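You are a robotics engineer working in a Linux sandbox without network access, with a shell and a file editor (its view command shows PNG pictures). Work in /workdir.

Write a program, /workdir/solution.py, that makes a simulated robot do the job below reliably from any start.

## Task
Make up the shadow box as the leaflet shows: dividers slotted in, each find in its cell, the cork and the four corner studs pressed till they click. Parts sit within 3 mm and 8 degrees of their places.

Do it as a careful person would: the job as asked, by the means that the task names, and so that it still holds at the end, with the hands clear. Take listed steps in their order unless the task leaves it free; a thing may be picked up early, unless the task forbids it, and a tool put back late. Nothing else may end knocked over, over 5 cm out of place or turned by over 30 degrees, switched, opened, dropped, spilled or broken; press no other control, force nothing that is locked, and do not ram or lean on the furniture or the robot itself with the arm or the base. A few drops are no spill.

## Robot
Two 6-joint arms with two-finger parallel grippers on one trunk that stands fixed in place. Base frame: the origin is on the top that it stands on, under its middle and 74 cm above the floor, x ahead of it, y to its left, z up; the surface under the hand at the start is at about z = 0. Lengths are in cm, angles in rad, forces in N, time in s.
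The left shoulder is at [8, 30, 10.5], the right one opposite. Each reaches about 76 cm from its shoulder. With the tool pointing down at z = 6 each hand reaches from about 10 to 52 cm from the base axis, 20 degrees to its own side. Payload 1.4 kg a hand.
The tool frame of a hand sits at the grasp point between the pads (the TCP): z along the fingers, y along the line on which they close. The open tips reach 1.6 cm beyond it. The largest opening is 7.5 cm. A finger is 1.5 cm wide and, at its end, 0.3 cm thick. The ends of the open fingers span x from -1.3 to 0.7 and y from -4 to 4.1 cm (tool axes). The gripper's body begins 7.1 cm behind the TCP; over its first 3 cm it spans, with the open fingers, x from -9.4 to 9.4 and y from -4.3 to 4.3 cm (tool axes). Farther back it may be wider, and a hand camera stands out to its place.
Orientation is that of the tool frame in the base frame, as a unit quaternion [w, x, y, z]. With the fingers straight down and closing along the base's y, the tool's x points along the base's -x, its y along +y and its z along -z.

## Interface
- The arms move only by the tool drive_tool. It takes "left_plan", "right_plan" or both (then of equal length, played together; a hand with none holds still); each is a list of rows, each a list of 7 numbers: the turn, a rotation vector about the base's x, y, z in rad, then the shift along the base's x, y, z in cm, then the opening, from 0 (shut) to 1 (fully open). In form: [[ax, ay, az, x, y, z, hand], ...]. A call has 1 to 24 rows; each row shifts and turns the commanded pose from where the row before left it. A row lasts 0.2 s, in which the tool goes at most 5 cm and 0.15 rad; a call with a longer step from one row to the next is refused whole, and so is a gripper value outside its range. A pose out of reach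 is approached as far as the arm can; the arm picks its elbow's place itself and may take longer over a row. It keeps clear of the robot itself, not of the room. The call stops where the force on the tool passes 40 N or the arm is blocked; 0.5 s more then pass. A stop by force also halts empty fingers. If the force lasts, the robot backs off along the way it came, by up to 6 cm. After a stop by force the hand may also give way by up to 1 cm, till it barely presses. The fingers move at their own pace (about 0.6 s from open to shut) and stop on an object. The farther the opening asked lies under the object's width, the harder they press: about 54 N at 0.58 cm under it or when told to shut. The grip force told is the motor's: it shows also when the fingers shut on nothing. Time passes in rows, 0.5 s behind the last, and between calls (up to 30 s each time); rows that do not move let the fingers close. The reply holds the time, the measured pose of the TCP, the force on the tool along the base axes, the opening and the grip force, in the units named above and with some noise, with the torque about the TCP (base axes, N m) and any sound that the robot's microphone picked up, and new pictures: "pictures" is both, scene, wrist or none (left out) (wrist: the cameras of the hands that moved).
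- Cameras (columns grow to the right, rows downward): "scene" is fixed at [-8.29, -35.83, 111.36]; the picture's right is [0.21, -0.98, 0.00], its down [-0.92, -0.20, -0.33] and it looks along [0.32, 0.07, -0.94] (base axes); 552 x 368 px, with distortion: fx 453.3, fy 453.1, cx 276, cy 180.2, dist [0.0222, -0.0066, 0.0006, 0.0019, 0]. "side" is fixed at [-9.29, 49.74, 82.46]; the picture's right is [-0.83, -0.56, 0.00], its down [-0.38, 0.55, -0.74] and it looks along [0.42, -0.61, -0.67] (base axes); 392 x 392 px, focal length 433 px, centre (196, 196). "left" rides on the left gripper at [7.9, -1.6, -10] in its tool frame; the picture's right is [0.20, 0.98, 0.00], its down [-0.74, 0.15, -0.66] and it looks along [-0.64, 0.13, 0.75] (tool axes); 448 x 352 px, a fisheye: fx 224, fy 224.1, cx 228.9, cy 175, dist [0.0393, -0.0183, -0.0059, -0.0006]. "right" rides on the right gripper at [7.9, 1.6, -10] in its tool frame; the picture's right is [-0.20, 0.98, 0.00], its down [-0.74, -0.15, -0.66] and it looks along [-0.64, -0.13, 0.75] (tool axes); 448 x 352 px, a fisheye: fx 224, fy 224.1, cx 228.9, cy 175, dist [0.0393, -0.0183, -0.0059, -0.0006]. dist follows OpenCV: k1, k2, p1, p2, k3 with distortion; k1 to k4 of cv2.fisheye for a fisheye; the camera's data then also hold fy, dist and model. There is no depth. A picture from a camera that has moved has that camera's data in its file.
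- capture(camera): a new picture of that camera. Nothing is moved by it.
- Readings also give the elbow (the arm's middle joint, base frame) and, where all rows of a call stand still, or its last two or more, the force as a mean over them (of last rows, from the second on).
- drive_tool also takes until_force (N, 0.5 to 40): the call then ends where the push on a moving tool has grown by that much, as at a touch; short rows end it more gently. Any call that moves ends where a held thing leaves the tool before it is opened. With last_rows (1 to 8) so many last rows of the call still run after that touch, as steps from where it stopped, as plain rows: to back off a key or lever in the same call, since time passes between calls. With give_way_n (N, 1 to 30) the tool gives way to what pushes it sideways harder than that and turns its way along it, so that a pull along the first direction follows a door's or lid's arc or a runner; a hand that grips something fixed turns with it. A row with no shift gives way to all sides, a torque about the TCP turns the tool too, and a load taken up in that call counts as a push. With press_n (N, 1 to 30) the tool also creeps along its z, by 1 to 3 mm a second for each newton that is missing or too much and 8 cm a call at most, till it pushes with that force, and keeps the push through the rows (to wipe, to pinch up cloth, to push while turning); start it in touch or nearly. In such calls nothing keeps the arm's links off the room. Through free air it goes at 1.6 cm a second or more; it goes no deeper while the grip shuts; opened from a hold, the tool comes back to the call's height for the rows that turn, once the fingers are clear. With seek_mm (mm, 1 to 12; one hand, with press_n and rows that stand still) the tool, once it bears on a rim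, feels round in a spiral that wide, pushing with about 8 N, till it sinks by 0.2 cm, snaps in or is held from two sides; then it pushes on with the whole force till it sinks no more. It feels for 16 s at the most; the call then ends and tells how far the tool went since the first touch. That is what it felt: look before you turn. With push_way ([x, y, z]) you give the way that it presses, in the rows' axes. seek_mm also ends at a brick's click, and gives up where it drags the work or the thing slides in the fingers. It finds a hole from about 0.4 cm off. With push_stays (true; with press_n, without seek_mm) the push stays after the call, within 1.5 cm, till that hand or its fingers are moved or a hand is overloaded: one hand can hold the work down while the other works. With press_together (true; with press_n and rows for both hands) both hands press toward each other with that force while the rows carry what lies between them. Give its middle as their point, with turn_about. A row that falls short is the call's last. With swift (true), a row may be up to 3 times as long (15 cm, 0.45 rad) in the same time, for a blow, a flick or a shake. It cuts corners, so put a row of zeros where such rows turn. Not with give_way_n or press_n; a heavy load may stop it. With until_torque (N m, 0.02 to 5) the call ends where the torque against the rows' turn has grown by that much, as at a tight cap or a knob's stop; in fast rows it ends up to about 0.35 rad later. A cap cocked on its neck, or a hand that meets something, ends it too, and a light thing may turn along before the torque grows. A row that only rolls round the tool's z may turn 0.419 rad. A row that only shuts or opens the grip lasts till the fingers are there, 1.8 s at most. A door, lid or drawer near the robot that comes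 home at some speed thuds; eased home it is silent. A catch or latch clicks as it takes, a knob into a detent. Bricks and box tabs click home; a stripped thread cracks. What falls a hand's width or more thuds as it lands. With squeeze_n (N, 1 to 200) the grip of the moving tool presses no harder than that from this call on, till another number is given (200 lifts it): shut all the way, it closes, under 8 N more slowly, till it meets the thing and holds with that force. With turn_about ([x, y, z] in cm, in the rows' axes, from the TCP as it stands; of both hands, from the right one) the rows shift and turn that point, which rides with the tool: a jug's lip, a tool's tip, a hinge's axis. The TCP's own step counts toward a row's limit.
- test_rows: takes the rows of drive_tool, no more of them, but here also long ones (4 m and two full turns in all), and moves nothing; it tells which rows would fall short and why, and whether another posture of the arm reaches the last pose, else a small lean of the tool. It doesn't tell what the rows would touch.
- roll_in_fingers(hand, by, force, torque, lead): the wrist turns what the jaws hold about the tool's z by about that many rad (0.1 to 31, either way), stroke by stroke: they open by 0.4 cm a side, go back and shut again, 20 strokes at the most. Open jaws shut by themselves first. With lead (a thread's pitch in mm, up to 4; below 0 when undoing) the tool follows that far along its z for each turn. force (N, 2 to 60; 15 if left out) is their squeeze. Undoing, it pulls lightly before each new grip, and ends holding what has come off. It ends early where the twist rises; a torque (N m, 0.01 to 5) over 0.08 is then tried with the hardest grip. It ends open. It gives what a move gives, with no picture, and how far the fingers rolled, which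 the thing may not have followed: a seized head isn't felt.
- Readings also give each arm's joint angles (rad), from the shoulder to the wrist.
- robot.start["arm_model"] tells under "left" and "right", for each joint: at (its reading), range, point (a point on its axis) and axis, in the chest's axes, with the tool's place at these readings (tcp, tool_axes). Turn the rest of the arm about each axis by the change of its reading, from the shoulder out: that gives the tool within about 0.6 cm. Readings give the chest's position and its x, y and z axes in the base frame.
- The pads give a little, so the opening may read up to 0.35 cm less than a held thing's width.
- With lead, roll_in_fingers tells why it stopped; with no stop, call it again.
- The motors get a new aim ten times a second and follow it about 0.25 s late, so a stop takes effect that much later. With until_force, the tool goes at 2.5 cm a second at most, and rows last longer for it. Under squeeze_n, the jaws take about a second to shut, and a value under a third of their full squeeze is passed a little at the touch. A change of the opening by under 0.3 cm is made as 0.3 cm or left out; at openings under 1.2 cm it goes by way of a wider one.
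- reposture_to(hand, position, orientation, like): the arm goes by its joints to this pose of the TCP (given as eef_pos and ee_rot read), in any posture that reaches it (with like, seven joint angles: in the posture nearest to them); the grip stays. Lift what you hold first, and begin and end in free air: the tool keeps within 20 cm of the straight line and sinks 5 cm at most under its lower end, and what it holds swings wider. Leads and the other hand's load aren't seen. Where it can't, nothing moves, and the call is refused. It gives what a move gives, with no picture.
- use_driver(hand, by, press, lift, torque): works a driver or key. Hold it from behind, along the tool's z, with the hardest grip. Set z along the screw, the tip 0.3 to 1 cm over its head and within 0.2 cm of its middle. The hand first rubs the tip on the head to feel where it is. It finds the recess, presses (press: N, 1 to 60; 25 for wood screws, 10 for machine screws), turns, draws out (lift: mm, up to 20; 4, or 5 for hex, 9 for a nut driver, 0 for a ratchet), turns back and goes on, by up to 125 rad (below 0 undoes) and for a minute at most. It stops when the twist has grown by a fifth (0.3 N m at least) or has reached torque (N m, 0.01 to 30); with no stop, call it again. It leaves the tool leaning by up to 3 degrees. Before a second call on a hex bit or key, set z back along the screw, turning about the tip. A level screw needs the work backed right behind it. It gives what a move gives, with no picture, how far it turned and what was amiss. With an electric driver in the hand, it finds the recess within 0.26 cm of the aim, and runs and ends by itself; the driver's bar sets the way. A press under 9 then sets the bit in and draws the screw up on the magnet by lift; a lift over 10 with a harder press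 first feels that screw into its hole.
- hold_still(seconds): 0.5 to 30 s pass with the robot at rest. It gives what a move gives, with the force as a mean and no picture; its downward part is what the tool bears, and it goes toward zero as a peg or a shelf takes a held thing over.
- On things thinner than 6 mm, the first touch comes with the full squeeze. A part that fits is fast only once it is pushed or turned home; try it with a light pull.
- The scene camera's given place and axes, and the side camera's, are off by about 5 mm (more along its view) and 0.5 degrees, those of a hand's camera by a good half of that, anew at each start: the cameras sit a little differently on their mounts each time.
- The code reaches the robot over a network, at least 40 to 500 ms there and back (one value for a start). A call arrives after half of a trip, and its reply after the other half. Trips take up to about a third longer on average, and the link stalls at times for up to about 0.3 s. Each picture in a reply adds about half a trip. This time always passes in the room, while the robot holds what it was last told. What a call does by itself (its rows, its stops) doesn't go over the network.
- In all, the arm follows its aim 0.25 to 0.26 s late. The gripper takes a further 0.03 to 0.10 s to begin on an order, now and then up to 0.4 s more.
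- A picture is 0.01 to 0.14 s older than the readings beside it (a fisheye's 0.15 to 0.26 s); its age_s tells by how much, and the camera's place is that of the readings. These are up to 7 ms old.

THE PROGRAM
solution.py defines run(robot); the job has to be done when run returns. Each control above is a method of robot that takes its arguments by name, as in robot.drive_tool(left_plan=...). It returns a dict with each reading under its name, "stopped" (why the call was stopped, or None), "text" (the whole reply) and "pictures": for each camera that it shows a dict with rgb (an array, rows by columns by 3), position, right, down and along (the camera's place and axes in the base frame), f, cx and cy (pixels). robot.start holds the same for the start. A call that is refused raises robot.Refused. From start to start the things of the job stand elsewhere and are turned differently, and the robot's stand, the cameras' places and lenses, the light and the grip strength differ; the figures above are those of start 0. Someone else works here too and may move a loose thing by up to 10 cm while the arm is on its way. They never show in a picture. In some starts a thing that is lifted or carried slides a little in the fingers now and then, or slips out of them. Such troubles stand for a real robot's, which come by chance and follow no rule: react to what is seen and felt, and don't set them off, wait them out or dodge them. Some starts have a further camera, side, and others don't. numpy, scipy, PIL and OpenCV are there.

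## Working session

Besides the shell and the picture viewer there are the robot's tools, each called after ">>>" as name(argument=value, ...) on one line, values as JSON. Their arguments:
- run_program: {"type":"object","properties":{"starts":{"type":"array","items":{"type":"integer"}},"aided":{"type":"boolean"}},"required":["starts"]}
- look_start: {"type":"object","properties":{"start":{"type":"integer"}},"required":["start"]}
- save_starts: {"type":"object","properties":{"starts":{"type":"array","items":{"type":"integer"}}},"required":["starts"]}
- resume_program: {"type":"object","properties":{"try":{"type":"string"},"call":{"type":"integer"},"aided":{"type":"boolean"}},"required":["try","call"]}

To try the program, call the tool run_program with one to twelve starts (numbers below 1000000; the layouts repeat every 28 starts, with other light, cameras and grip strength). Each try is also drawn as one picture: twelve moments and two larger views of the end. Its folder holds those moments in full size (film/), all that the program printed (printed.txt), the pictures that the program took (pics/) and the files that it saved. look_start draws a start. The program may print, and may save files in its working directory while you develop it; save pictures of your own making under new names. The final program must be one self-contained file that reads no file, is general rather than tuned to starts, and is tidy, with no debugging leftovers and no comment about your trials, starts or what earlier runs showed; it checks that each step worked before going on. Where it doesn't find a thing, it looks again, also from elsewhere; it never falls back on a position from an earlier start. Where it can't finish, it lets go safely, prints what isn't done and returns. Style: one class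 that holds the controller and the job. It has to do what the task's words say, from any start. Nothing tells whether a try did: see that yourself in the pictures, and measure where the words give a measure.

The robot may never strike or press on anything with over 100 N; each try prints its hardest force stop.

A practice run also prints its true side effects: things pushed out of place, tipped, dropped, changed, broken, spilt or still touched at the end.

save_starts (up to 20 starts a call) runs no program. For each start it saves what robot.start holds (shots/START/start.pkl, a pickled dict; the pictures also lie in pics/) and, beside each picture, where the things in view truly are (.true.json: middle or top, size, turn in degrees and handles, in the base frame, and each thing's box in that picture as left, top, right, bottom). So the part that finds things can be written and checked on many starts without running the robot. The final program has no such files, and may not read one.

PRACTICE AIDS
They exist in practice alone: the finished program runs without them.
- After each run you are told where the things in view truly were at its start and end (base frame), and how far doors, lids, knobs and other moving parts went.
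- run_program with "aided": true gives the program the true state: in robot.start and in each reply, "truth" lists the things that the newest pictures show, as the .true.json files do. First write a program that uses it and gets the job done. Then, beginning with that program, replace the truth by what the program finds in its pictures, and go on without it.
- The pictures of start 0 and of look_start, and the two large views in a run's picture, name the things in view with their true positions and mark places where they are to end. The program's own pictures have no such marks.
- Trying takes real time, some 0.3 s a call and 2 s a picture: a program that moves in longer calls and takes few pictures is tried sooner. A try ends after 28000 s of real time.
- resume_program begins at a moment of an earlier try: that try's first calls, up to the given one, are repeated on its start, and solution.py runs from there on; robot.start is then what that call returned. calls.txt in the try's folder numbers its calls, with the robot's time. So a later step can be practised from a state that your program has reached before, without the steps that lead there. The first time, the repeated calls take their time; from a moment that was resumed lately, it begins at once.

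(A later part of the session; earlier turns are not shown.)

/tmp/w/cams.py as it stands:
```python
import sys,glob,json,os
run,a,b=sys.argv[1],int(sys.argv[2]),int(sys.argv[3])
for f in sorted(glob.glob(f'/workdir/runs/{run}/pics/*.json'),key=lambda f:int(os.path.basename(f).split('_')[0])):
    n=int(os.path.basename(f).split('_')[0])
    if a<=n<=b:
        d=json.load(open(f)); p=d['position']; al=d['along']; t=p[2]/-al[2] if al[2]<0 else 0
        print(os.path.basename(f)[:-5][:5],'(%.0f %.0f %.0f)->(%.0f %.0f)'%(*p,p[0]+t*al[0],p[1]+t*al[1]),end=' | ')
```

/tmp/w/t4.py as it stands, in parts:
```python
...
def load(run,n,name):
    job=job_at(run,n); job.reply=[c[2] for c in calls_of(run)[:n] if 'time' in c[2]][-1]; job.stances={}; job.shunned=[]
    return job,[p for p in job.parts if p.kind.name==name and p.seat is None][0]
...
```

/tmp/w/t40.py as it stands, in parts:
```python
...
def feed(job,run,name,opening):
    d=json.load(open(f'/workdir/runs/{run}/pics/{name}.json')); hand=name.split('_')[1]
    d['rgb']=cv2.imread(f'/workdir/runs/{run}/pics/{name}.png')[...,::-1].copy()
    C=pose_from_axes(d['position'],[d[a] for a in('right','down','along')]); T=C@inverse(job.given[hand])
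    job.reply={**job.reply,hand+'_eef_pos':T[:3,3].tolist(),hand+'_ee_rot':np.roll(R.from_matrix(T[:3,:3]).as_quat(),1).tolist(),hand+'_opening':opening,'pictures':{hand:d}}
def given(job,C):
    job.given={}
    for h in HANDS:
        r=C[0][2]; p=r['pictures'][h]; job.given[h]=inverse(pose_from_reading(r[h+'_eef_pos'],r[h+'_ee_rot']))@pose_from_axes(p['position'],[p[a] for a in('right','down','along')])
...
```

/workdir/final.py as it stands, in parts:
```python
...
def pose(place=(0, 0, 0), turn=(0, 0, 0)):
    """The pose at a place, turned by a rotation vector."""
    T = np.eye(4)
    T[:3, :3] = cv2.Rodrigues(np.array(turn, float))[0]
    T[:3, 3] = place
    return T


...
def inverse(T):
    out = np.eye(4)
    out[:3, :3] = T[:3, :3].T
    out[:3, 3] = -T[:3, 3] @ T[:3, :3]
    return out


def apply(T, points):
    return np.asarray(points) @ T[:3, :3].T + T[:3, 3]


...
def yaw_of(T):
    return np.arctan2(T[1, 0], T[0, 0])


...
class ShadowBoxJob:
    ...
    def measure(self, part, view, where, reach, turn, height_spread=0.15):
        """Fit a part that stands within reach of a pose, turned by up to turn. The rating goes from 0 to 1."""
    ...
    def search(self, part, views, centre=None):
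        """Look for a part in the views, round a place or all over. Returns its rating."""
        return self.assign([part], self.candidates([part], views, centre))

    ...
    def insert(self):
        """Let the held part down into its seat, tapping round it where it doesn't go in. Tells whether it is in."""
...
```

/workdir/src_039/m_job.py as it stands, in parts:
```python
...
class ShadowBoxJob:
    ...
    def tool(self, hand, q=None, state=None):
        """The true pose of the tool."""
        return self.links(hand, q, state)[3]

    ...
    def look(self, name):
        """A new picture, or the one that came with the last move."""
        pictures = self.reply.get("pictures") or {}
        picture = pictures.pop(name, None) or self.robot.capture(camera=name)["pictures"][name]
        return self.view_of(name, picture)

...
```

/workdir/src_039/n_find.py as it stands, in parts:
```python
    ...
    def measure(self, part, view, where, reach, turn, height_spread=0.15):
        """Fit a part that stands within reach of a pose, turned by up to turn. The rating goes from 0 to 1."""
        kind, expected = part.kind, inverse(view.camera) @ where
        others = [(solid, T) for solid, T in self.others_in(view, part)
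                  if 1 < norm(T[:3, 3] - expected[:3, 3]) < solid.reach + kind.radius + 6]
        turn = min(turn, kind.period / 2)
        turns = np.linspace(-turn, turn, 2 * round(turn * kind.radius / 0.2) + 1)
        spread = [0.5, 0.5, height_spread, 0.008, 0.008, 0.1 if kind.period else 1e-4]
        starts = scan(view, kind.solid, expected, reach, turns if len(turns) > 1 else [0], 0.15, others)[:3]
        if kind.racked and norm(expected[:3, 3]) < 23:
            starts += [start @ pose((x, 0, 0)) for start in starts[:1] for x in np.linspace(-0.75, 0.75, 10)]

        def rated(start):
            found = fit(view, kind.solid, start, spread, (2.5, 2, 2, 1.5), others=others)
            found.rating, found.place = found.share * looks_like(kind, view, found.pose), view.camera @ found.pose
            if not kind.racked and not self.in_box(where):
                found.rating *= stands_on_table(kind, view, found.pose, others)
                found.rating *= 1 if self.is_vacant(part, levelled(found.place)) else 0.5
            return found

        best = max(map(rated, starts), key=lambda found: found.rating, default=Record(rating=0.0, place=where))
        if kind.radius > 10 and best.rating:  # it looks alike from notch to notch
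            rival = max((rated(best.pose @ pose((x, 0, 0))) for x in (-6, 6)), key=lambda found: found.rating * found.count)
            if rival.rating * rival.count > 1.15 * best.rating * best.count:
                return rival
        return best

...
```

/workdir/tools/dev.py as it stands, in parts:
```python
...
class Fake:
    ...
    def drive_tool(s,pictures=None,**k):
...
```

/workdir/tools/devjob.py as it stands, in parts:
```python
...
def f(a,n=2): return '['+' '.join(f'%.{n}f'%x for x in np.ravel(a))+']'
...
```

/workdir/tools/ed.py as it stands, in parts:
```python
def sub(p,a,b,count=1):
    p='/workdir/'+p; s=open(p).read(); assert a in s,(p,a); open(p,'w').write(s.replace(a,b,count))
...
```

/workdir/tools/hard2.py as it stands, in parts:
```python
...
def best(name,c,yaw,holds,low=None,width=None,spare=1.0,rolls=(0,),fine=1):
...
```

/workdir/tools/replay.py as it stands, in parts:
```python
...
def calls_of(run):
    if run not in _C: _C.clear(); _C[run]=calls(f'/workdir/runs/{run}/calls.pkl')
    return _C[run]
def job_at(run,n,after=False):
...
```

```bash
cd /workdir; tools/lg.sh 041_start264 0 100 150 | head -50; sed -n 1,89p src/d_vision.py; grep -n "def view_of" -A25 src/m_job.py
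```

```text
#0 t0 /workdir/build/all_010a61.py
#47 t96 calibrate True 9 [26.13 -15.63 6.19 0.03]
#47 t96 STOCK missing []
#47 t96 PLAN long divider right lean 10 hold 1.6 cost 1.1 w0.4/2.4 lead 0 gap 8.8 from [22 8] to [26 -16] 
#50 t132  measure long divider 0.67 [0.65 -0.43 -0.11 -0.01]
#52 t137  settle True n 2 err [0.15 0.06 -0.13] 
#56 t142  settle True n 3 err [-0.04 -0.01 0.13] 
#57 t144  close True 0.32 54.9 [-0.02 0.00 -0.02]
#58 t146  glide rise  err [0.05 0.12 -0.26] F [-1 -1 -0] 
#58 t146  held merit 0.63 [0.02 -0.05 -0.01] [2 4 3]  
#58 t146 pick True
#60 t150  box share 0.77 n 435 [0.21 0.02 0.00] [4 2 -8]
#60 t150  held merit 0.58 0.65 [0.03 -0.02 -0.01] [1 1 0]  
#61 t152  settle True n 1 err [-0.07 -0.04 0.01] miss [0.06 0.04 2.94] 0
#62 t152  box share 0.78 n 424 [0.03 0.00 0.01] [4 3 -4]
#62 t152  held merit 0.64 [-0.01 0.00 0.00] [3 -0 -3]  miss [0.02 0.05 2.93] -3
#66 t160  settle True n 4 err [-0.04 -0.00 0.03] miss [0.05 0.01 2.81] 2
#67 t162  glide lower_to  err [0.04 -0.10 0.33] F [1 0 3] miss [-0.04 0.08 2.06] 3
#68 t163  glide lower_to  err [0.05 -0.11 0.00] F [1 -1 -0] miss [-0.05 0.10 2.09] 2
#69 t168  WIGGLE insert miss [0.24 0.26 1.99] -2
#70 t169  glide lower_to  err [-0.25 -0.21 0.23] F [0 -1 2] miss [0.26 0.23 1.97] -2
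#70 t169  BLOCKED excess -0.50 miss [0.26 0.23 1.97] -2
#71 t169  box share 0.78 n 423 [-0.06 0.11 -0.01] [4 1 2]
#71 t169  held merit 0.59 0.69 [-0.01 0.01 -0.01] [4 4 1]  miss [0.20 0.33 2.01] -5
#76 t180  settle True n 5 err [-0.05 0.04 -0.11] miss [0.06 -0.02 2.67] 1
#77 t181  glide lower_to  err [0.04 -0.01 0.34] F [2 0 4] miss [-0.04 0.01 2.07] -1
#78 t182  glide lower_to  err [0.05 -0.03 -0.01] F [-0 0 1] miss [-0.05 0.02 2.07] -1
#79 t187  WIGGLE insert miss [0.14 0.09 1.93] -2
#80 t188  glide lower_to  err [-0.12 -0.05 0.14] F [1 1 3] miss [0.16 0.06 1.89] -2
#80 t188  BLOCKED excess -0.59 miss [0.16 0.06 1.89] -2
#81 t188  box share 0.79 n 432 [-0.01 0.05 0.03] [3 -0 0]
#81 t188  held merit 0.66 0.72 [0.21 0.01 -0.26] [-1 -12 2] SLID miss [0.42 0.05 2.07] 1
#85 t197  settle True n 4 err [-0.05 0.03 -0.00] miss [0.13 -0.02 3.08] 1
#86 t199  glide lower_to  err [0.05 -0.04 0.43] F [2 -1 3] miss [0.02 0.03 1.86] -1
#87 t200  glide lower_to  err [0.06 -0.06 0.09] F [0 -1 0] miss [0.00 0.04 1.87] -1
#88 t205  WIGGLE insert miss [-0.09 0.07 1.50] -3
#89 t206  glide lower_to  err [0.15 -0.13 -0.23] F [0 0 1] miss [-0.09 0.10 1.20] -3
#90 t208  glide work_in 3 err [0.06 -0.10 -0.48] F [1 0 1] miss [0.01 0.10 -0.07] 1
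#90 t208 insert True miss [0.01 0.10 -0.07] 1
#91 t209  glide ease  err [0.04 -0.06 -0.13] F [0 1 -0] 
#93 t212  glide rise  err [-0.17 -0.15 -0.44] F [1 1 -0] 
#93 t212  box share 0.79 n 403 [0.04 -0.07 0.04] [3 2 -1]
#93 t212 SEATED long divider rating 0.74 share 0.74 n 111 [-0.07 -0.01 -0.06] [3 -7 -2]
#93 t212 PLAN short divider right lean 10 hold -2.2 cost 1.2 w0.4/2.4 lead 0 gap 15.6 from [32 7] to [32 -16] 
#95 t216  measure short divider 0.73 [0.31 0.06 -0.04 0.01]
#96 t218  settle True n 1 err [0.10 -0.06 0.00] 
#100 t224  settle True n 3 err [-0.01 -0.02 -0.03] 
# --------------------------------------------------------------------------------------------- vision

def lens_of(picture):
    return (picture["f"], picture.get("fy", picture["f"]), picture["cx"], picture["cy"],
            tuple(picture.get("dist", [0] * 5)), picture.get("model") == "fisheye", picture["rgb"].shape[:2])


def project(lens, points):
    """The pixels of points given in the camera's axes."""
    fx, fy, cx, cy, k, fisheye, _ = lens
    x, y, z = np.moveaxis(points, -1, 0)
    if fisheye:
        radius = np.hypot(x, y) + 1e-12
        angle = np.arctan2(radius, z)
        scale = angle * np.polyval([*k[::-1], 1], np.minimum(angle, 1.2) ** 2) / radius
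        return np.stack([x * scale * fx + cx, y * scale * fy + cy], -1)
    x, y = x / np.maximum(z, 1e-3), y / np.maximum(z, 1e-3)
    square = np.minimum(x * x + y * y, 1)
    scale = np.polyval([k[4], k[1], k[0], 1], square) + 2 * k[2] * np.clip(y, -1, 1) + 2 * k[3] * np.clip(x, -1, 1)
    return np.stack([(x * scale + k[3] * square) * fx + cx, (y * scale + k[2] * square) * fy + cy], -1)


@lru_cache(maxsize=8)
def pixel_rays(lens):
    """The unit ray of every pixel, in the camera's axes."""
    fx, fy, cx, cy, _, fisheye, shape = lens
    pixels = np.indices(shape)[::-1].transpose(1, 2, 0)
    plane = (pixels - (cx, cy)) / (fx, fy)
    for _ in range(8):
        radius = norm(plane, axis=2, keepdims=True)
        rays = np.dstack([plane * np.sinc(radius / np.pi), np.cos(radius)] if fisheye else [plane, np.ones(shape)])
        plane = plane + (pixels - project(lens, rays)) / (fx, fy)
    return (rays / norm(rays, axis=2, keepdims=True)).astype(np.float32)


def sample(image, pixels, outside=0.0):
    """The image's values at pixels of shape (rows, columns, 2)."""
    return cv2.remap(image, pixels.astype(np.float32), None, cv2.INTER_LINEAR, borderValue=(outside,) * 3)


def edge_strength(image, pixels, normals, reach, drawn):
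    """Steps along the normals, and how strong an edge, or a light stroke, lies at each of them."""
    steps = np.arange(-reach - 2, reach + 2.01, 0.5)
    across = pixels[:, None] + normals[:, None] * steps[:, None]
    along = (normals[:, ::-1] * (-1, 1))[:, None] * 0.8
    colour = sum(cv2.remap(image, (across + side * along).astype(np.float32), None, cv2.INTER_CUBIC,
                           borderMode=cv2.BORDER_REPLICATE) for side in (-1, 0, 1)) / 3
    if drawn:
        change = np.maximum(gaussian_filter1d(colour, 1.5, axis=1) - gaussian_filter1d(colour, 3.0, axis=1), 0) * 2
    else:
        change = gaussian_filter1d(colour, 1.0 if reach < 4 else 2.0, axis=1, order=1) * 2
    return steps, norm(change, axis=2) / (colour.mean((1, 2))[:, None] + 40)


def seen_edges(view, solid, T, others=()):
    """The edge points of the model at pose T in the camera's axes that show, their pixels and their normals."""
    eye = inverse(T)[:3, 3]
    edges = edges_of(solid, eye)
    edges = edges[~hides(solid, eye, edges[:, :3])]
    points = apply(T, edges[:, :3])
    pixels = project(view.lens, points)
    tangents = (project(view.lens, points + 0.01 * edges[:, 3:] @ T[:3, :3].T) - pixels) * 100
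    length = norm(tangents, axis=1)
    keep = (length * norm(points, axis=1) > 0.25 * view.lens[0]) & (sample(view.clear, pixels[None])[0] > 200)
    for other, where in [*others, *[(thing, T @ seat) for thing, seat in solid.contents]]:
        back = inverse(where)
        keep &= ~hides(other, back[:3, 3], apply(back, points), 0.12)
    return edges[keep, :3], pixels[keep], (tangents[:, ::-1] * (1, -1) / (length[:, None] + 1e-9))[keep]


def match_edges(view, pixels, normals, reach, drawn=False):
    """For each edge point: how far along its normal the picture's edge lies, and how much that counts."""
    steps, strength = edge_strength(view.image, pixels, normals, reach, drawn)
    before, here, after = strength[:, :-2], strength[:, 1:-1], strength[:, 2:]
    steps = steps[1:-1]
    merit = ((here >= before) & (here > after) & (abs(steps) <= reach)) * here ** 0.7 * np.exp(-0.5 * (steps / reach) ** 2)
    best = np.arange(len(pixels)), merit.argmax(1)
    fraction = 0.25 * (before[best] - after[best]) / np.minimum(before[best] - 2 * here[best] + after[best], -1e-9)
    weight = np.minimum(1, here[best] / 0.15) * (merit[best] > 0) * (here[best] > 0.035)
    return steps[best[1]] + np.clip(fraction, -0.25, 0.25), weight


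def edge_jacobian(lens, T, points, normals):
    """How the points move along their normals with a [shift, turn] of the model."""
    moved = project(lens, apply(T, points[None] + np.r_[np.zeros((1, 3)), np.eye(3) * 1e-3][:, None]))
    slope = ((moved[1:] - moved[0]) * normals).sum(2).T * 1e3
    return np.c_[slope, np.cross(points, slope)]


270:    def view_of(self, name, picture):
271-        """A picture with what is needed to measure in it."""
272-        hand = name if name in HANDS else None
273-        view = Record(hand=hand, image=picture["rgb"].astype(np.float32), lens=lens_of(picture), gripper=None)
274-        view.tones = colours(view.image)
275-        if hand:
276-            view.q = self.angles(hand)
277-            view.camera = self.camera(hand)
278-            view.gripper = inverse(self.mount(hand)), self.reply[hand + "_opening"]
279-        else:
280-            view.camera = pose_from_axes(picture["position"], [picture[axis] for axis in ("right", "down", "along")])
281-        arms = [link_spheres(self.links(side))[~HAND_SPHERES | (side != hand)] for side in HANDS]
282-        view.clear = clear_pixels(view.lens, view.camera, np.vstack([FIXED_SPHERES, *arms]), view.gripper)
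283-        return view
284-
285-    def look(self, name):
286-        """A new picture, or the one that came with the last move."""
287-        pictures = self.reply.get("pictures") or {}
288-        picture = pictures.pop(name, None) or self.robot.capture(camera=name)["pictures"][name]
289-        return self.view_of(name, picture)
290-
291-    def look_from(self, hand, q, grip=None, onward=()):
292-        """A picture from these joint angles, or None. At rest in free air, an aim that has strayed is set right."""
293-        if not self.travel(hand, q, onward, grip=grip, still=2, picture=True):
294-            return None
295-        view, strayed = self.look(hand), offset(self.aim[hand], self.reading(hand))
```

```bash
cd /workdir; cat > /tmp/w/t50.py <<'E'
import sys; sys.path.insert(0,'/tmp/w')
from t40 import *
run='041_start264'; C=calls_of(run); job=job_at(run,48); job.reply=C[46][2]; given(job,C)
part=job.parts[0]; print(part.kind.name,f(part.pose[:3,3]),yaw_of(part.pose)/DEG, 'rack',f(job.rack[:3,3]))
P=part.pose
def V(nm,op):
    feed(job,'040_start264',nm,op); return job.look(nm.split('_')[1])
for nm,op in [('068_left',2.4),('074_right',7.5),('079_left',2.4),('084_left',2.4),('092_left',.32)]:
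    try: v=V(nm,op)
    except Exception as e: print(nm,e); continue
    h=nm.split('_')[1]
    print(nm,'tool',f(job.tool(h)[:3,3]),'tip',f(apply(job.tool(h),(0,0,1.2))))
    for x in (-6,0,6):
        k=part.kind; ex=inverse(v.camera)@P@pose((x,0,0))
        r=job.measure(part,v,P@pose((x,0,0)),2.0,0.08,0.15)
        print('   ',x,'rating %.2f'%r.rating,'count %.0f'%getattr(r,'count',0),f(r.place[:3,3]))
E
python /tmp/w/t50.py; grep -n "def camera" -B12 -A12 src/m_job.py; grep -n "def angles" -A5 src/m_job.py
```

```text
long divider [22.12 7.67 0.50] 87.21403512129854 rack [29.00 7.00 0.00]
068_left 'right_eef_pos'
074_right tool [21.78 3.24 9.00] tip [21.78 3.26 7.80]
    -6 rating 0.73 count 160 [22.30 7.86 0.89]
    0 rating 0.73 count 158 [22.30 7.86 0.89]
    6 rating 0.65 count 142 [22.37 8.45 0.48]
079_left tool [22.65 7.08 9.07] tip [22.62 6.49 8.03]
    -6 rating 0.92 count 117 [22.10 7.79 0.48]
    0 rating 0.89 count 115 [22.08 7.78 0.48]
    6 rating 0.80 count 104 [22.13 8.27 0.49]
084_left tool [22.07 6.94 3.94] tip [22.04 6.35 2.89]
    -6 rating 0.63 count 118 [21.79 1.90 0.48]
    0 rating 0.71 count 126 [22.07 7.69 0.36]
    6 rating 0.69 count 122 [22.07 7.71 0.36]
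092_left tool [21.86 0.85 8.13] tip [21.82 0.26 7.09]
    -6 rating 0.35 count 38 [22.43 2.57 0.47]
    0 rating 0.37 count 42 [22.41 2.02 0.45]
    6 rating 0.39 count 44 [22.57 5.15 0.39]
57-    def links(self, hand, q=None, state=None):
58-        q, state = self.angles(hand) if q is None else q, self.state if state is None else state
59-        return forward(hand, q + joint_errors(state[ERRORS[hand]], q))
60-
61-    def tool(self, hand, q=None, state=None):
62-        """The true pose of the tool."""
63-        return self.links(hand, q, state)[3]
64-
65-    def mount(self, hand, state=None):
66-        """The camera's pose in the tool's axes."""
67-        return nudged(CAMERA[hand], (self.state if state is None else state)[MOUNT[hand]])
68-
69:    def camera(self, hand, q=None, state=None):
70-        return self.tool(hand, q, state) @ self.mount(hand, state)
71-
72-    def box(self, state=None):
73-        return flat_pose(*(self.state if state is None else state)[BOX_STATE])
74-
75-    def filled_box(self):
76-        contents = [(part.kind.solid, part.seat) for part in self.parts if part.seat is not None]
77-        return model(BOX.cones, BOX.blocks, [BOX.lines], contents=contents)
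78-
79-    def angles_for(self, hand, T):
80-        """The motor angles that truly bring the tool to this pose, or None."""
81-        q = joints_for(hand, T)
52:    def angles(self, hand):
53-        """The joint angles by the motors, worked out from the finer reading of the tool's pose."""
54-        q = joints_for(hand, self.reading(hand))
55-        return np.delete(self.reply[hand + "_joint angles"], 2) if q is None else q
56-
57-    def links(self, hand, q=None, state=None):
--
79:    def angles_for(self, hand, T):
80-        """The motor angles that truly bring the tool to this pose, or None."""
81-        q = joints_for(hand, T)
82-        if q is None:
83-            return None
84-        errors = self.state[ERRORS[hand]]
```

```bash
cd /workdir; python - <<'E'
import cv2,numpy as np
d='runs/040_start264/pics/'
n=['232_left','238_left','241_left','243_left','246_left','249_left','251_left','253_left']
ims=[cv2.resize(cv2.imread(d+k+'.png')[::-1,::-1].copy(),None,fx=.72,fy=.72,interpolation=cv2.INTER_AREA) for k in n]
for k,i in zip(n,ims): cv2.putText(i,k,(3,14),0,.5,(255,255,255),1)
cv2.imwrite('v/a.png',np.vstack([np.hstack(ims[i:i+4]) for i in (0,4)]))
E
python /tmp/w/cams.py 040_start264 228 260; echo
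python - <<'E'
import glob,re
for f in sorted(glob.glob('/workdir/runs/0[23]*/log.txt')):
    L=open(f).read().split('\n'); kind=None
    for i,l in enumerate(L):
        m=re.search(r'PLAN (\w+ ?\w*) (left|right)',l)
        if m: kind=m.group(1)
        if 'SET_DOWN' in l and kind and 'divider' in kind:
            nxt=[x for x in L[i:i+40] if 'measure' in x and 'divider' in x][:1]
            print(f.split('/')[3],kind,l[:12],nxt)
E
```

```text
228_l (16 -15 10)->(48 -12) | 232_l (28 28 13)->(57 7) | 238_l (28 28 7)->(44 16) | 241_l (27 28 13)->(55 7) | 243_l (28 28 7)->(44 16) | 246_l (28 28 12)->(53 9) | 249_l (28 27 14)->(56 7) | 251_l (25 24 24)->(44 23) | 253_l (41 18 25)->(38 28) | 257_r (23 -2 19)->(27 15) | 260_r (26 -0 27)->(18 8) | 
024_start57 short divider #278 t567 SE ['#290 t586  measure short divider 0.96 [-1.19 0.07 0.01 -0.03]']
024_start60 short divider #224 t481 SE ['#234 t497  measure short divider 0.94 [0.27 -0.11 -0.18 0.00]']
024_start60 short divider #371 t772 SE ['#383 t791  measure short divider 0.73 [-0.03 0.24 -0.10 -0.00]']
024_start60 short divider #506 t1040 S ['#516 t1056  measure short divider 0.77 [-1.27 0.10 -0.13 -0.01]']
024_start60 short divider #823 t1678 S ['#834 t1696  measure short divider 0.77 [-1.01 0.16 -0.14 -0.00]']
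024_start60 short divider #1014 t2053  ['#1027 t2074  measure short divider 0.85 [-0.66 -0.12 -0.19 -0.01]']
024_start60 short divider #1050 t2114  ['#1064 t2137  measure short divider 0.92 [-0.14 -0.20 -0.24 0.01]']
024_start70 short divider #149 t293 SE ['#158 t306  measure short divider 0.79 [0.03 0.07 -0.15 0.00]']
024_start74 short divider #286 t641 SE ['#296 t658  measure short divider 1.00 [-0.97 0.08 -0.01 -0.02]']
024_start76 short divider #226 t529 SE ['#236 t546  measure short divider 0.98 [-0.53 -0.12 0.01 -0.03]']
026_start88 short divider #109 t245 SE ['#118 t256  measure short divider 0.70 [-0.18 0.06 -0.13 0.00]']
026_start96 short divider #324 t676 SE ['#334 t690  measure short divider 0.66 [-0.35 -0.04 0.12 -0.02]']
029_start115 long divider #122 t271 SE ['#131 t283  measure long divider 0.75 [-0.42 0.09 0.00 0.00]']
029_start115 long divider #204 t427 SE ['#214 t444  measure long divider 0.69 [0.25 -0.00 -0.10 0.01]']
029_start115 short divider #326 t671 SE ['#335 t686  measure short divider 0.89 [0.01 0.03 0.03 0.00]']
029_start115 short divider #418 t842 SE []
029_start124 short divider #193 t436 SE ['#202 t449  measure short divider 0.85 [-0.17 -0.02 -0.23 -0.00]']
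032_start169 short divider #220 t503 SE ['#230 t519  measure short divider 0.64 [0.04 0.03 -0.16 -0.00]']
032_start175 short divider #256 t479 SE ['#265 t490  measure short divider 0.71 [0.45 0.01 -0.02 0.00]']
033_start178 long divider #91 t208 SET ['#100 t220  measure long divider 0.75 [0.12 0.09 -0.44 -0.02]']
033_start178 short divider #176 t350 SE ['#185 t361  measure short divider 0.67 [-0.00 -0.08 -0.24 0.01]']
033_start179 long divider #89 t195 SET ['#98 t207  measure long divider 0.80 [0.75 -0.04 -0.07 0.01]']
033_start179 long divider #180 t373 SE ['#189 t386  measure long divider 0.32 [1.24 0.15 -0.02 0.06]']
033_start181 long divider #99 t234 SET ['#108 t248  measure long divider 0.75 [0.49 -0.05 -0.06 -0.00]']
033_start181 short divider #196 t416 SE ['#207 t439  measure short divider 0.71 [-0.10 0.02 0.08 0.00]']
034_start179 long divider #164 t336 SE ['#174 t349  measure long divider 0.85 [0.00 0.07 -0.32 -0.01]']
034_start179 short divider #264 t513 SE ['#273 t525  measure short divider 0.85 [-0.13 0.11 -0.02 0.01]']
035_start221 short divider #220 t445 SE ['#229 t459  measure short divider 0.77 [0.18 -0.01 0.07 -0.01]']
```

View /workdir/v/a.png

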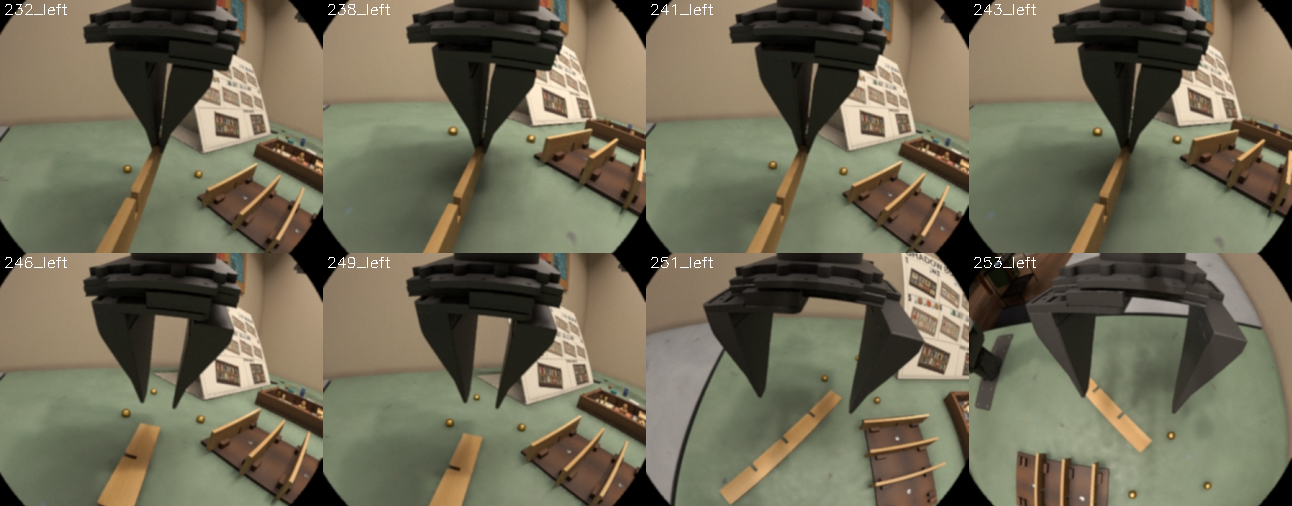

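```bash
cd /workdir; python - <<'E'
import sys; sys.path.insert(0,'tools')
from ed import *
sub('src/n_find.py',"""        if kind.radius > 10 and best.rating:  # it looks alike from notch to notch
""","""        if kind.radius > 10 and reach > 1 and best.rating:  # while its place is rough, it may be one notch off
""")
E
python - <<'E'
import glob,re
# how often did the hover measure jump by a notch, and how low were the ratings
import numpy as np
R=[]
for f in sorted(glob.glob('/workdir/runs/03*/log.txt')):
    L=open(f).read().split('\n')
    for i,l in enumerate(L):
        m=re.search(r'measure long divider ([\d.]+) \[(\S+) (\S+)',l)
        if m:
            R.append(float(m.group(1)))
            if abs(float(m.group(2)))>2.5 or R[-1]<0.5: print(f.split('/')[3],l)
print(len(R),np.percentile(R,[0,5,25,50]))
E
grep -n "^FOUND\|^GLIMPSED\|^PLAIN\|FOUND," src/*.py | head -3; cat src/o_plan.py
```

```text
033_start179 #189 t386  measure long divider 0.32 [1.24 0.15 -0.02 0.06]
033_start179 #196 t413  measure long divider 0.05 [0.03 -0.16 -0.00 0.03]
033_start179 #203 t440  measure long divider 0.05 [0.59 -0.28 0.00 0.01]
033_start179 #210 t464  measure long divider 0.04 [-6.18 -0.23 -0.01 0.04]
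033_start179 #217 t487  measure long divider 0.04 [1.33 -0.02 0.04 0.05]
95 [0.04  0.579 0.75  0.77 ]
src/m_job.py:19:GLIMPSED, FOUND, PLAIN = 0.3, 0.5, 0.72  # the least ratings of a part seen from afar, from near by, and beyond doubt

    # ---- planning

    def stance(self, hand, part, where, grip):
        """The best way for the hand to stand at a part at this pose, spun as the part allows, or None.

        The hand comes from straight above or, where the robot's body is in the way, slantwise along the fingers' width.
        """
        kind, in_box, options = part.kind, self.in_box(where), []
        blank = self.blank_view(hand, grip.width) if in_box else None
        for spin in kind.spins:
            T = where @ spin @ grip.pose
            low = self.angles_for(hand, raised(T, -0.3))
            slack = guard_gap(low, grip.width + 1.3) if joint_margin(low) > 0.04 else -1
            for lead in (0, 3, -3) if slack > -0.5 else ():
                lift = np.array([lead * T[1, 1], -lead * T[0, 1], CARRY_HEIGHT - where[2, 3]])
                high = self.angles_for(hand, shifted(T, lift + (0, 0, 0.3)))
                margin = min(joint_margin(low), joint_margin(high))
                least = min(slack, guard_gap(high, grip.width + 1.3)) if margin > 0.04 else -1
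                if least > -0.5:
                    cost = 0.06 / margin + 0.15 * low[5] ** 2 + 0.5 * (low[4] - np.pi / 2) ** 2 + 3 * max(0.0, 1.5 - least) ** 2
                    cost += 0.1 * abs(lead) + sum(price for side, q, price in self.shunned
                                                  if side == hand and norm(q - low) < (0.15 if price == UNREACHABLE else 0.3))
                    if in_box:
                        cost += 0.3 / (0.03 + self.shows(T @ self.mount(hand), blank, apply(self.box(), CELL_POINTS)).mean())
                    options.append(Record(cost=cost, spin=spin, low=T, lift=lift, ends=(low, high), way_in=[low], tight=least < 1.5))
                if in_box or kind.racked or self.held or least > 1.2 or (margin <= 0.04 and slack > 3):
                    break
        best = None
        for option in sorted(options, key=lambda each: each.cost):
            if option.cost > (best.cost if best else UNREACHABLE):
                break
            gaps = np.min([self.clearances(hand, q, PARKED, loaded=False) for q in option.ends], 0)
            if (gaps > LEAST_ROOM).all():
                self.fit_fingers(option, part, grip, in_box)
                option.cost += max(0.0, 1.5 - gaps.min()) + np.maximum(0.2 - gaps, 0) @ (0, 6, 2, 0, 0)
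                option.cost += 0 if in_box else 3 * self.hidden_share(hand, option.low, kind, where)
                if kind.pressed and in_box:
                    give = self.give(hand, option.ends[0])
                    room = guard_gap(option.ends[0] - 22 * give, grip.width)
                    option.way_in.append(option.ends[0] - 18 * give)
                    option.cost += 25 * max(0.0, 18 * norm(give) - 0.2) + 3 * max(0.0, 0.5 - room) ** 2
                    option.cost += 5 * (norm(option.low[:2, 2]) > np.sin(25 * DEG))
                best = cheapest([best, option.cost < UNREACHABLE and option])
        return best

    def fit_fingers(self, stance, part, grip, in_box):
        """Give a stance the opening that best keeps the fingers off other things, and add what that costs."""
        choices, least = [], -0.15 if self.held else 0.05 if in_box else 0.2
        for spare, price in ((2.0, 3 * stance.tight), (1.3, 0.2), (0.8, 0.6)):
            fingers = apply(stance.low, finger_cloud(grip.width + spare))
            if stance.lift[:2].any():
                fingers = np.vstack([fingers + stance.lift * share for share in (0, 0.2, 0.4)])
            gap = self.gap_to_things(fingers, part).min()
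            choices.append((price + 3 * max(0.0, 0.45 - gap) if gap > least else UNREACHABLE, grip.width + spare))
            if gap > 0.45 and price < 1:
                break
        stance.cost, stance.opening = stance.cost + min(choices)[0], min(choices)[1]

    def hidden_share(self, hand, T, kind, where):
        """How much of a part the box hides from the camera of a tool at this pose."""
        back = inverse(self.box())
        return hides(BOX, (back @ T @ self.mount(hand))[:3, 3], apply(back @ where, kind.face[::3] * (1, 1, 0.7))).mean()

    def known_stance(self, hand, part, where, grip):
        key = hand, id(part), where.tobytes(), id(grip)
        if key not in self.stances:
            self.stances[key] = self.stance(hand, part, where, grip)
        return self.stances[key]

    def plans_between(self, part, source, targets, hands=HANDS):
        """The best plan that takes a part from the source pose to one of the target poses with one hand, or None."""
        best = None
        for grip in GRIPS[part.kind.name]:
            if best and best.cost < grip.price + 1.5:
                break
            for hand in hands:
                pick = self.known_stance(hand, part, source, grip)
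                if pick and not (best and best.cost < grip.price + pick.cost + 0.3):
                    for index, target in enumerate(targets):
                        put = self.known_stance(hand, part, target, grip)
                        best = cheapest([best, put and Record(
                            cost=grip.price + pick.cost + put.cost, part=part, hand=hand, pick=pick, width=grip.width,
                            grip=pick.spin @ grip.pose, index=index, target=target, seat=None)])
        return best

    def free_seats(self, kind):
        return [seat for seat in kind.goals if not any(part.seat is seat for part in self.parts)]

    def direct_plan(self, part, source):
        seats = self.free_seats(part.kind)
        plan = self.plans_between(part, source, [self.box() @ seat for seat in seats])
        if plan:
            plan.seat = seats[plan.index]
        return plan

    def free_spots(self, part):
        """Spots (x, y) on the table with room for the part and the fingers."""
        spots = GRID[::2, ::2].reshape(-1, 2)
        spots = spots[self.open_table(spots, part.kind.radius + 2.5)]
        return spots[self.gap_to_things(np.c_[spots, np.full(len(spots), 0.25)], part) > min(5.9, part.kind.radius + 2.5)]

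    def room_round(self, part, where):
        """About how far a part at this pose on the table would be from other things."""
        return self.gap_to_things(apply(raised(where, 0.25), part.kind.face * (1, 1, 0)), part).min() - 0.3

    def relay_plan(self, part):
        """A plan that sets a part down on the table where it can be taken on to its seat, or None."""
        kind, seat, spots = part.kind, self.box() @ self.free_seats(part.kind)[0], self.free_spots(part)
        options, plans = [], []
        for first in HANDS:
            for second in HANDS:
                ends = ((first, part.pose), (second, seat))
                reaches = [norm(where[:2, 3] - SHOULDER[hand][:2]) for hand, where in ends]
                strain = sum((norm(spots - SHOULDER[hand][:2], axis=1) - np.clip(reach, 28, 40)) ** 2 / 30
                             + (np.maximum(reach - 42, 0) / 4) ** 2 for (hand, _), reach in zip(ends, reaches))
                options += [(strain[i], first, spots[i]) for i in np.argsort(strain)[:12] if max(reaches) < 68]
        for _, hand, spot in sorted(options, key=lambda option: option[0]):
            for yaw in np.arange(0, kind.period, np.pi / 4) if kind.period > 1 else [0]:
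                where = flat_pose(*spot, yaw)
                plan = self.room_round(part, where) > 1.7 and self.plans_between(part, part.pose, [where], [hand])
                onward = plan and self.direct_plan(part, where)
                if onward:
                    plan.cost += onward.cost + 1
                    plans.append(plan)
            if len(plans) > 8 or any(plan.cost < 7 for plan in plans):
                break
        return cheapest(plans)

    def shove_plan(self, part):
        """The best plan to push a flat part to where it can be gripped, with the fingers nearly shut, or None."""
        kind, plans = part.kind, []
        unspun = Record(kind=Record(**{**vars(kind), "spins": kind.spins[:1]}))
        pushes = [(hand, Record(width=0.0, pose=hold_pose(kind, (0, -kind.radius - 1.5, 0, yaw), lean)))
                  for hand in HANDS for yaw in np.arange(4) * np.pi / 2 for lean in LEANS]
        for heading in np.arange(12) * np.pi / 6:
            track = flat_pose(*part.pose[:2, 3], heading)
            lane = [shifted(part.pose, track[:3, 0] * length) for length in np.linspace(1, SHOVE, 4)]
            clear = min(self.room_round(part, where) for where in lane) > 0.3 and self.open_table(lane[-1][:2, 3], kind.radius + 1)
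            onward = clear and self.plans_between(part, lane[-1], lane[-1:])
            for hand, grip in pushes if onward else ():
                stance = self.stance(hand, unspun, track, grip)
                way = [stance and self.angles_for(hand, shifted(stance.low, track[:3, 0] * length))
                       for length in np.linspace(2, SHOVE + 1, 3)]
                if all(joint_margin(q) > 0.04 and guard_gap(q, stance.opening) > 0.3
                       and (self.clearances(hand, q, PARKED) > LEAST_ROOM).all() for q in way):
                    stance.way_in += way
                    plans.append(Record(cost=stance.cost + onward.cost / 2, hand=hand, stance=stance, way=track[:3, 0]))
        return cheapest(plans)

    def plan_for(self, parts):
        """The best next move for one of these parts of one kind."""
        self.stances.clear()
        plan = cheapest(self.direct_plan(part, part.pose) for part in parts)
        return plan if plan and plan.cost < 7 else cheapest([plan, *map(self.relay_plan, parts)])
```

```bash
cd /workdir; sed -n 196,222p runs/040_start264/calls.txt | tr '\n' ';'; echo; python - <<'E'
import json
for n in ('232','238','241','243','246','249'):
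    d=json.load(open(f'/workdir/runs/040_start264/pics/{n}_left.json')); print(n,{k:v for k,v in d.items() if k in('position','age_s','time')})
E
grep -n "def drive" -A42 src/m_job.py; grep -n "def glide" -A22 src/m_job.py
```

```text
196 413.4 s test_rows;197 417.6 s drive_tool;198 419.5 s drive_tool;199 424.8 s drive_tool;200 426.2 s drive_tool;201 428.0 s drive_tool;202 429.6 s drive_tool;203 431.3 s drive_tool;204 431.4 s test_rows;205 432.8 s drive_tool;206 434.8 s drive_tool;207 436.4 s drive_tool;208 437.3 s drive_tool;209 438.3 s drive_tool;210 440.1 s drive_tool;211 440.4 s test_rows;212 441.8 s drive_tool;213 442.9 s test_rows;214 445.3 s drive_tool;215 445.5 s test_rows;216 449.3 s drive_tool;217 452.0 s test_rows;218 456.6 s drive_tool;219 456.7 s test_rows;220 462.0 s drive_tool;221 464.3 s test_rows;222 467.3 s drive_tool;
232 {'position': [27.53, 27.85, 13.46], 'age_s': 0.173}
238 {'position': [27.67, 27.89, 7.29], 'age_s': 0.17}
241 {'position': [27.32, 27.93, 13.14], 'age_s': 0.178}
243 {'position': [28.04, 27.73, 7.33], 'age_s': 0.179}
246 {'position': [28.09, 27.7, 11.58], 'age_s': 0.19}
249 {'position': [28.2, 27.47, 13.98], 'age_s': 0.171}
144:    def drive(self, hand, poses=(), grip=None, still=0, step=4.9, picture=False, **options):
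145-        """Command the tool through these poses of its readings, at most step a row. Tells whether all rows ran."""
146-        self.grip[hand] = self.grip[hand] if grip is None else float(np.clip(grip, 0, FULL_OPENING))
147-        rows, aims = self.rows_through(hand, poses, step)
148-        rows += [[0.0] * 6 + [self.grip[hand] / FULL_OPENING]] * max(still, not rows)
149-        for first in range(0, len(rows), 24):
150-            shown = {"pictures": "wrist"} if picture and first + 24 >= len(rows) else {}
151-            self.reply = self.robot.drive_tool(**{hand + "_plan": rows[first:first + 24]}, **shown, **options)
152-            for sound in re.findall(r"\b(snap|pop)\b", self.reply["text"]):
153-                self.clicked = sound == "snap"
154-            short = re.search(r"out of reach\D*(\d+)", self.reply["text"])
155-            if self.reply["stopped"] or short:
156-                by_rows = step < 1 and not self.reply["stopped"]
157-                self.aim[hand] = aims[:first + int(short[1])][-1] if by_rows else self.reading(hand)
158-                self.adrift.add(hand)
159-                return False
160-        self.aim[hand] = aims[-1]
161-        return True
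162-
163-    def anchor(self, hand):
164-        """In free air, have the robot aim at the pose in which the arm stands."""
165-        with contextlib.suppress(self.robot.Refused):
166-            self.reply = self.robot.reposture_to(hand=hand, position=self.reply[hand + "_eef_pos"],
167-                                                 orientation=self.reply[hand + "_ee_rot"], like=self.reply[hand + "_joint angles"])
168-        self.aim[hand], self.lag[hand] = self.reading(hand), np.zeros(6)
169-        self.adrift.discard(hand)
170-
171-    def in_reach(self, hand, path):
172-        """Whether the robot would take the arm through these joint angles."""
173-        some = [path[i] for i in np.unique(np.linspace(0, len(path) - 1, 24).round().astype(int))]
174-        rows, _ = self.rows_through(hand, [forward(hand, q)[3] for q in some], np.inf, np.inf)
175-        return "fall short" not in self.robot.test_rows(**{hand + "_plan": rows})["text"]
176-
177-    def leg(self, hand, start, goal):
178-        """Joint angles, one set a row, that lead from start to goal with the tool's height changing evenly."""
179-        ends = [forward(hand, q)[3] for q in (start, goal)]
180-        probes = [forward(hand, start + (goal - start) * share)[3] for share in np.linspace(0, 1, 7)]
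181-        steps = np.array([offset(a, b) for a, b in zip(probes, probes[1:])])
182-        count = int(6 * max(norm(steps[:, :3], axis=1).max() / 4, norm(steps[:, 3:], axis=1).max() / 0.14)) + 1
183-        shares = np.clip((np.arange(count + 1) + 0.5) / count, 0, 1)
184-        path = []
185-        for share in shares[:-1]:
186-            q = start + (goal - start) * share
235:    def glide(self, hand, T, push=0.0, **options):
236-        """Move straight to a true pose of the tool, allowing for the joints' lag, and aim beyond it to push down there."""
237-        q = self.angles_for(hand, T)
238-        return q is not None and self.drive(hand, [forward(hand, q + self.lag[hand] - push * self.give(hand, q))[3]], **options)
239-
240-    def settle(self, hand, T, tolerance, lever=0.0, upright=0.6, run_up=0.8):
241-        """Bring the tool to a true pose within tolerance, also at lever from it; a miss in height counts by upright.
242-
243-        The joints' friction leaves them short by an amount that depends on their way, so each try comes down
244-        on the pose in the same way, with every joint moving, and corrects the aim by what the last one missed.
245-        """
246-        goal, above = self.angles_for(hand, T), self.angles_for(hand, raised(T, run_up))
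247-        if goal is None or above is None:
248-            return False
249-        way = np.where(above - goal < -0.003, -1, 1) * np.maximum(abs(above - goal), 0.014)
250-        for attempt in range(5):
251-            aim = goal + self.lag[hand]
252-            if not self.drive(hand, [forward(hand, aim + way * share)[3] for share in (1, 1, 0.45, 0)], still=2):
253-                if self.reply["stopped"]:
254-                    return False
255-                self.drive(hand, [forward(hand, aim)[3]], still=2)
256-                return norm(offset(T, self.tool(hand))[:3]) < 0.5 + tolerance
257-            here = self.tool(hand)
```

```bash
cd /workdir; cat > solution.py <<'E'
import numpy as np,cv2
def run(robot):
    ims=[]
    def go(rows,tag):
        r=robot.drive_tool(left_plan=rows,pictures='wrist'); print(tag,r['left_eef_pos'],r['left_force'],r['left_wrist_torque'],r['left_opening'])
        im=r['pictures']['left']['rgb'][::-1,::-1,::-1][100:,100:330].copy(); cv2.putText(im,tag,(3,14),0,.5,(255,255,255),1); ims.append(im)
    s=robot.start; print(s['left_eef_pos'],s['left_force'],s['left_wrist_torque'],s['left_opening'])
    go([[0]*6+[0]],'held')
    go([[0]*6+[2.4/7.5]],'open')
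    go([[0]*6+[2.4/7.5]]*2,'wait')
    go([[0,0,0,0,0,1,2.4/7.5]]*4,'up')
    cv2.imwrite('/workdir/v/b.png',np.hstack(ims))
E
```

```text
(no output)
```

>>> resume_program(try="040_start264", call=208)

```text
start 264: the program ran to its end; ended at 442 s after 4 calls; force stops 0; side effects: none; picture: runs/042_start264/film.png
truly, at the start (base frame, cm): shadow box middle [26.5, -14.8, 2.1], turned -2.0 degrees; red spool middle [20.5, -37.6, 1.4], turned 53.0 degrees; teal spool middle [35.3, -29.4, 1.4], turned -77.0 degrees; tiny bottle middle [32.1, -42.4, 1.6], turned -88.0 degrees; large cog middle [20.4, -48.8, 0.4], turned -17.0 degrees; small cog middle [30.1, -28.2, 0.4], turned -63.0 degrees; large disc bead middle [10.1, -48.0, 0.4], turned 93.0 degrees; small disc bead middle [45.0, -59.0, 0.4], turned 35.0 degrees; domino middle [27.3, -35.3, 0.5], turned -112.0 degrees; resin mask middle [46.7, -45.8, 0.5], turned 132.0 degrees; thimble middle [14.2, -39.8, 1.1], turned -107.0 degrees; long divider middle [21.5, 8.3, 1.8], turned -90.0 degrees; short divider middle [26.0, 8.3, 1.8], turned -90.0 degrees; short divider middle [30.5, 8.3, 1.8], turned -90.0 degrees; short divider middle [35.0, 8.3, 1.8], turned -90.0 degrees; cork middle [39.4, -43.7, 0.7], turned 118.0 degrees
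truly, at the end (base frame, cm): shadow box middle [26.5, -14.8, 2.1], turned -2.0 degrees; red spool middle [20.5, -37.6, 1.4], turned 53.0 degrees; teal spool middle [35.3, -29.4, 1.4], turned -77.0 degrees; tiny bottle middle [32.1, -42.4, 1.6], turned -88.0 degrees; large cog middle [20.4, -48.8, 0.4], turned -17.0 degrees; small cog middle [30.1, -28.2, 0.4], turned -63.0 degrees; large disc bead middle [10.1, -48.0, 0.4], turned 93.0 degrees; domino middle [27.3, -35.3, 0.5], turned -112.0 degrees; resin mask middle [46.7, -45.8, 0.5], turned 132.0 degrees; thimble middle [14.2, -39.8, 1.1], turned -107.0 degrees; long divider middle [33.0, 25.6, 0.2], turned -42.0 degrees; short divider middle [26.0, 8.3, 1.8], turned -90.0 degrees; short divider middle [30.5, 8.3, 1.8], turned -90.0 degrees; short divider middle [35.0, 8.3, 1.8], turned -90.0 degrees; cork middle [39.4, -43.7, 0.7], turned 118.0 degrees; corner stud middle [40.4, 10.0, 0.5], turned 54.0 degrees
[37.72, 20.62, 2.37] [1.2, -0.6, 2.2] [0.1, 0.13, 0.0] 0.28
held [37.71, 20.59, 2.36] [0.1, 1.1, 1.7] [0.03, 0.08, -0.02] 0.28
open [37.72, 20.59, 2.25] [-1.1, 0.4, 1.1] [0.0, 0.0, -0.03] 2.38
wait [37.72, 20.59, 2.25] [0.4, 0.1, 0.3] [-0.02, 0.01, 0.0] 2.38
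up [37.51, 20.52, 5.81] [0.6, -0.8, -2.2] [0.0, -0.06, -0.04] 2.38
```

View /workdir/v/b.png

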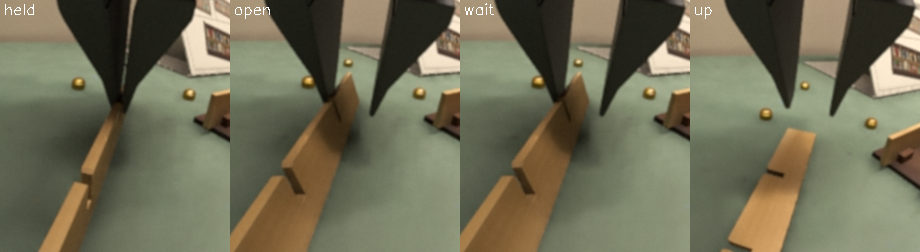

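```bash
cd /workdir; python - <<'E'
s=open('solution.py').read()
a=s.index("    go([[0]*6+[0]],'held')"); b=s.index("    cv2.imwrite")
s=s[:a]+"""    go([[0]*6+[1.2/7.5]]*3,'1.2')
    go([[0]*6+[1.8/7.5]]*2,'1.8')
    go([[0]*6+[2.4/7.5]]*2,'2.4')
    go([[0,0,0,0,0,1,2.4/7.5]]*4,'up')
"""+s[b:]
open('solution.py','w').write(s)
E
```

```text
(no output)
```

>>> resume_program(try="040_start264", call=208)

```text
start 264: the program ran to its end; ended at 443 s after 4 calls; force stops 0; side effects: none; picture: runs/043_start264/film.png
truly, at the start (base frame, cm): shadow box middle [26.5, -14.8, 2.1], turned -2.0 degrees; red spool middle [20.5, -37.6, 1.4], turned 53.0 degrees; teal spool middle [35.3, -29.4, 1.4], turned -77.0 degrees; tiny bottle middle [32.1, -42.4, 1.6], turned -88.0 degrees; large cog middle [20.4, -48.8, 0.4], turned -17.0 degrees; small cog middle [30.1, -28.2, 0.4], turned -63.0 degrees; large disc bead middle [10.1, -48.0, 0.4], turned 93.0 degrees; small disc bead middle [45.0, -59.0, 0.4], turned 35.0 degrees; domino middle [27.3, -35.3, 0.5], turned -112.0 degrees; resin mask middle [46.7, -45.8, 0.5], turned 132.0 degrees; thimble middle [14.2, -39.8, 1.1], turned -107.0 degrees; long divider middle [21.5, 8.3, 1.8], turned -90.0 degrees; short divider middle [26.0, 8.3, 1.8], turned -90.0 degrees; short divider middle [30.5, 8.3, 1.8], turned -90.0 degrees; short divider middle [35.0, 8.3, 1.8], turned -90.0 degrees; cork middle [39.4, -43.7, 0.7], turned 118.0 degrees
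truly, at the end (base frame, cm): shadow box middle [26.5, -14.8, 2.1], turned -2.0 degrees; red spool middle [20.5, -37.6, 1.4], turned 53.0 degrees; teal spool middle [35.3, -29.4, 1.4], turned -77.0 degrees; tiny bottle middle [32.1, -42.4, 1.6], turned -88.0 degrees; large cog middle [20.4, -48.8, 0.4], turned -17.0 degrees; small cog middle [30.1, -28.2, 0.4], turned -63.0 degrees; large disc bead middle [10.1, -48.0, 0.4], turned 93.0 degrees; domino middle [27.3, -35.3, 0.5], turned -112.0 degrees; resin mask middle [46.7, -45.8, 0.5], turned 132.0 degrees; thimble middle [14.2, -39.8, 1.1], turned -107.0 degrees; long divider middle [32.3, 24.9, 1.3], turned -42.0 degrees; short divider middle [26.0, 8.3, 1.8], turned -90.0 degrees; short divider middle [30.5, 8.3, 1.8], turned -90.0 degrees; short divider middle [35.0, 8.3, 1.8], turned -90.0 degrees; cork middle [39.4, -43.7, 0.7], turned 118.0 degrees; corner stud middle [40.4, 10.0, 0.5], turned 54.0 degrees
[37.72, 20.62, 2.37] [1.2, -0.6, 2.2] [0.1, 0.13, 0.0] 0.28
1.2 [37.72, 20.63, 2.27] [-0.6, 0.5, -0.1] [-0.01, -0.02, -0.01] 1.15
1.8 [37.79, 20.59, 2.25] [1.2, 0.1, 0.9] [-0.03, 0.01, -0.01] 1.78
2.4 [37.71, 20.59, 2.17] [-0.4, 0.4, -0.3] [0.01, -0.05, -0.01] 2.38
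up [37.56, 20.63, 5.82] [-1.5, -0.4, -1.2] [0.01, -0.05, 0.01] 2.38
```

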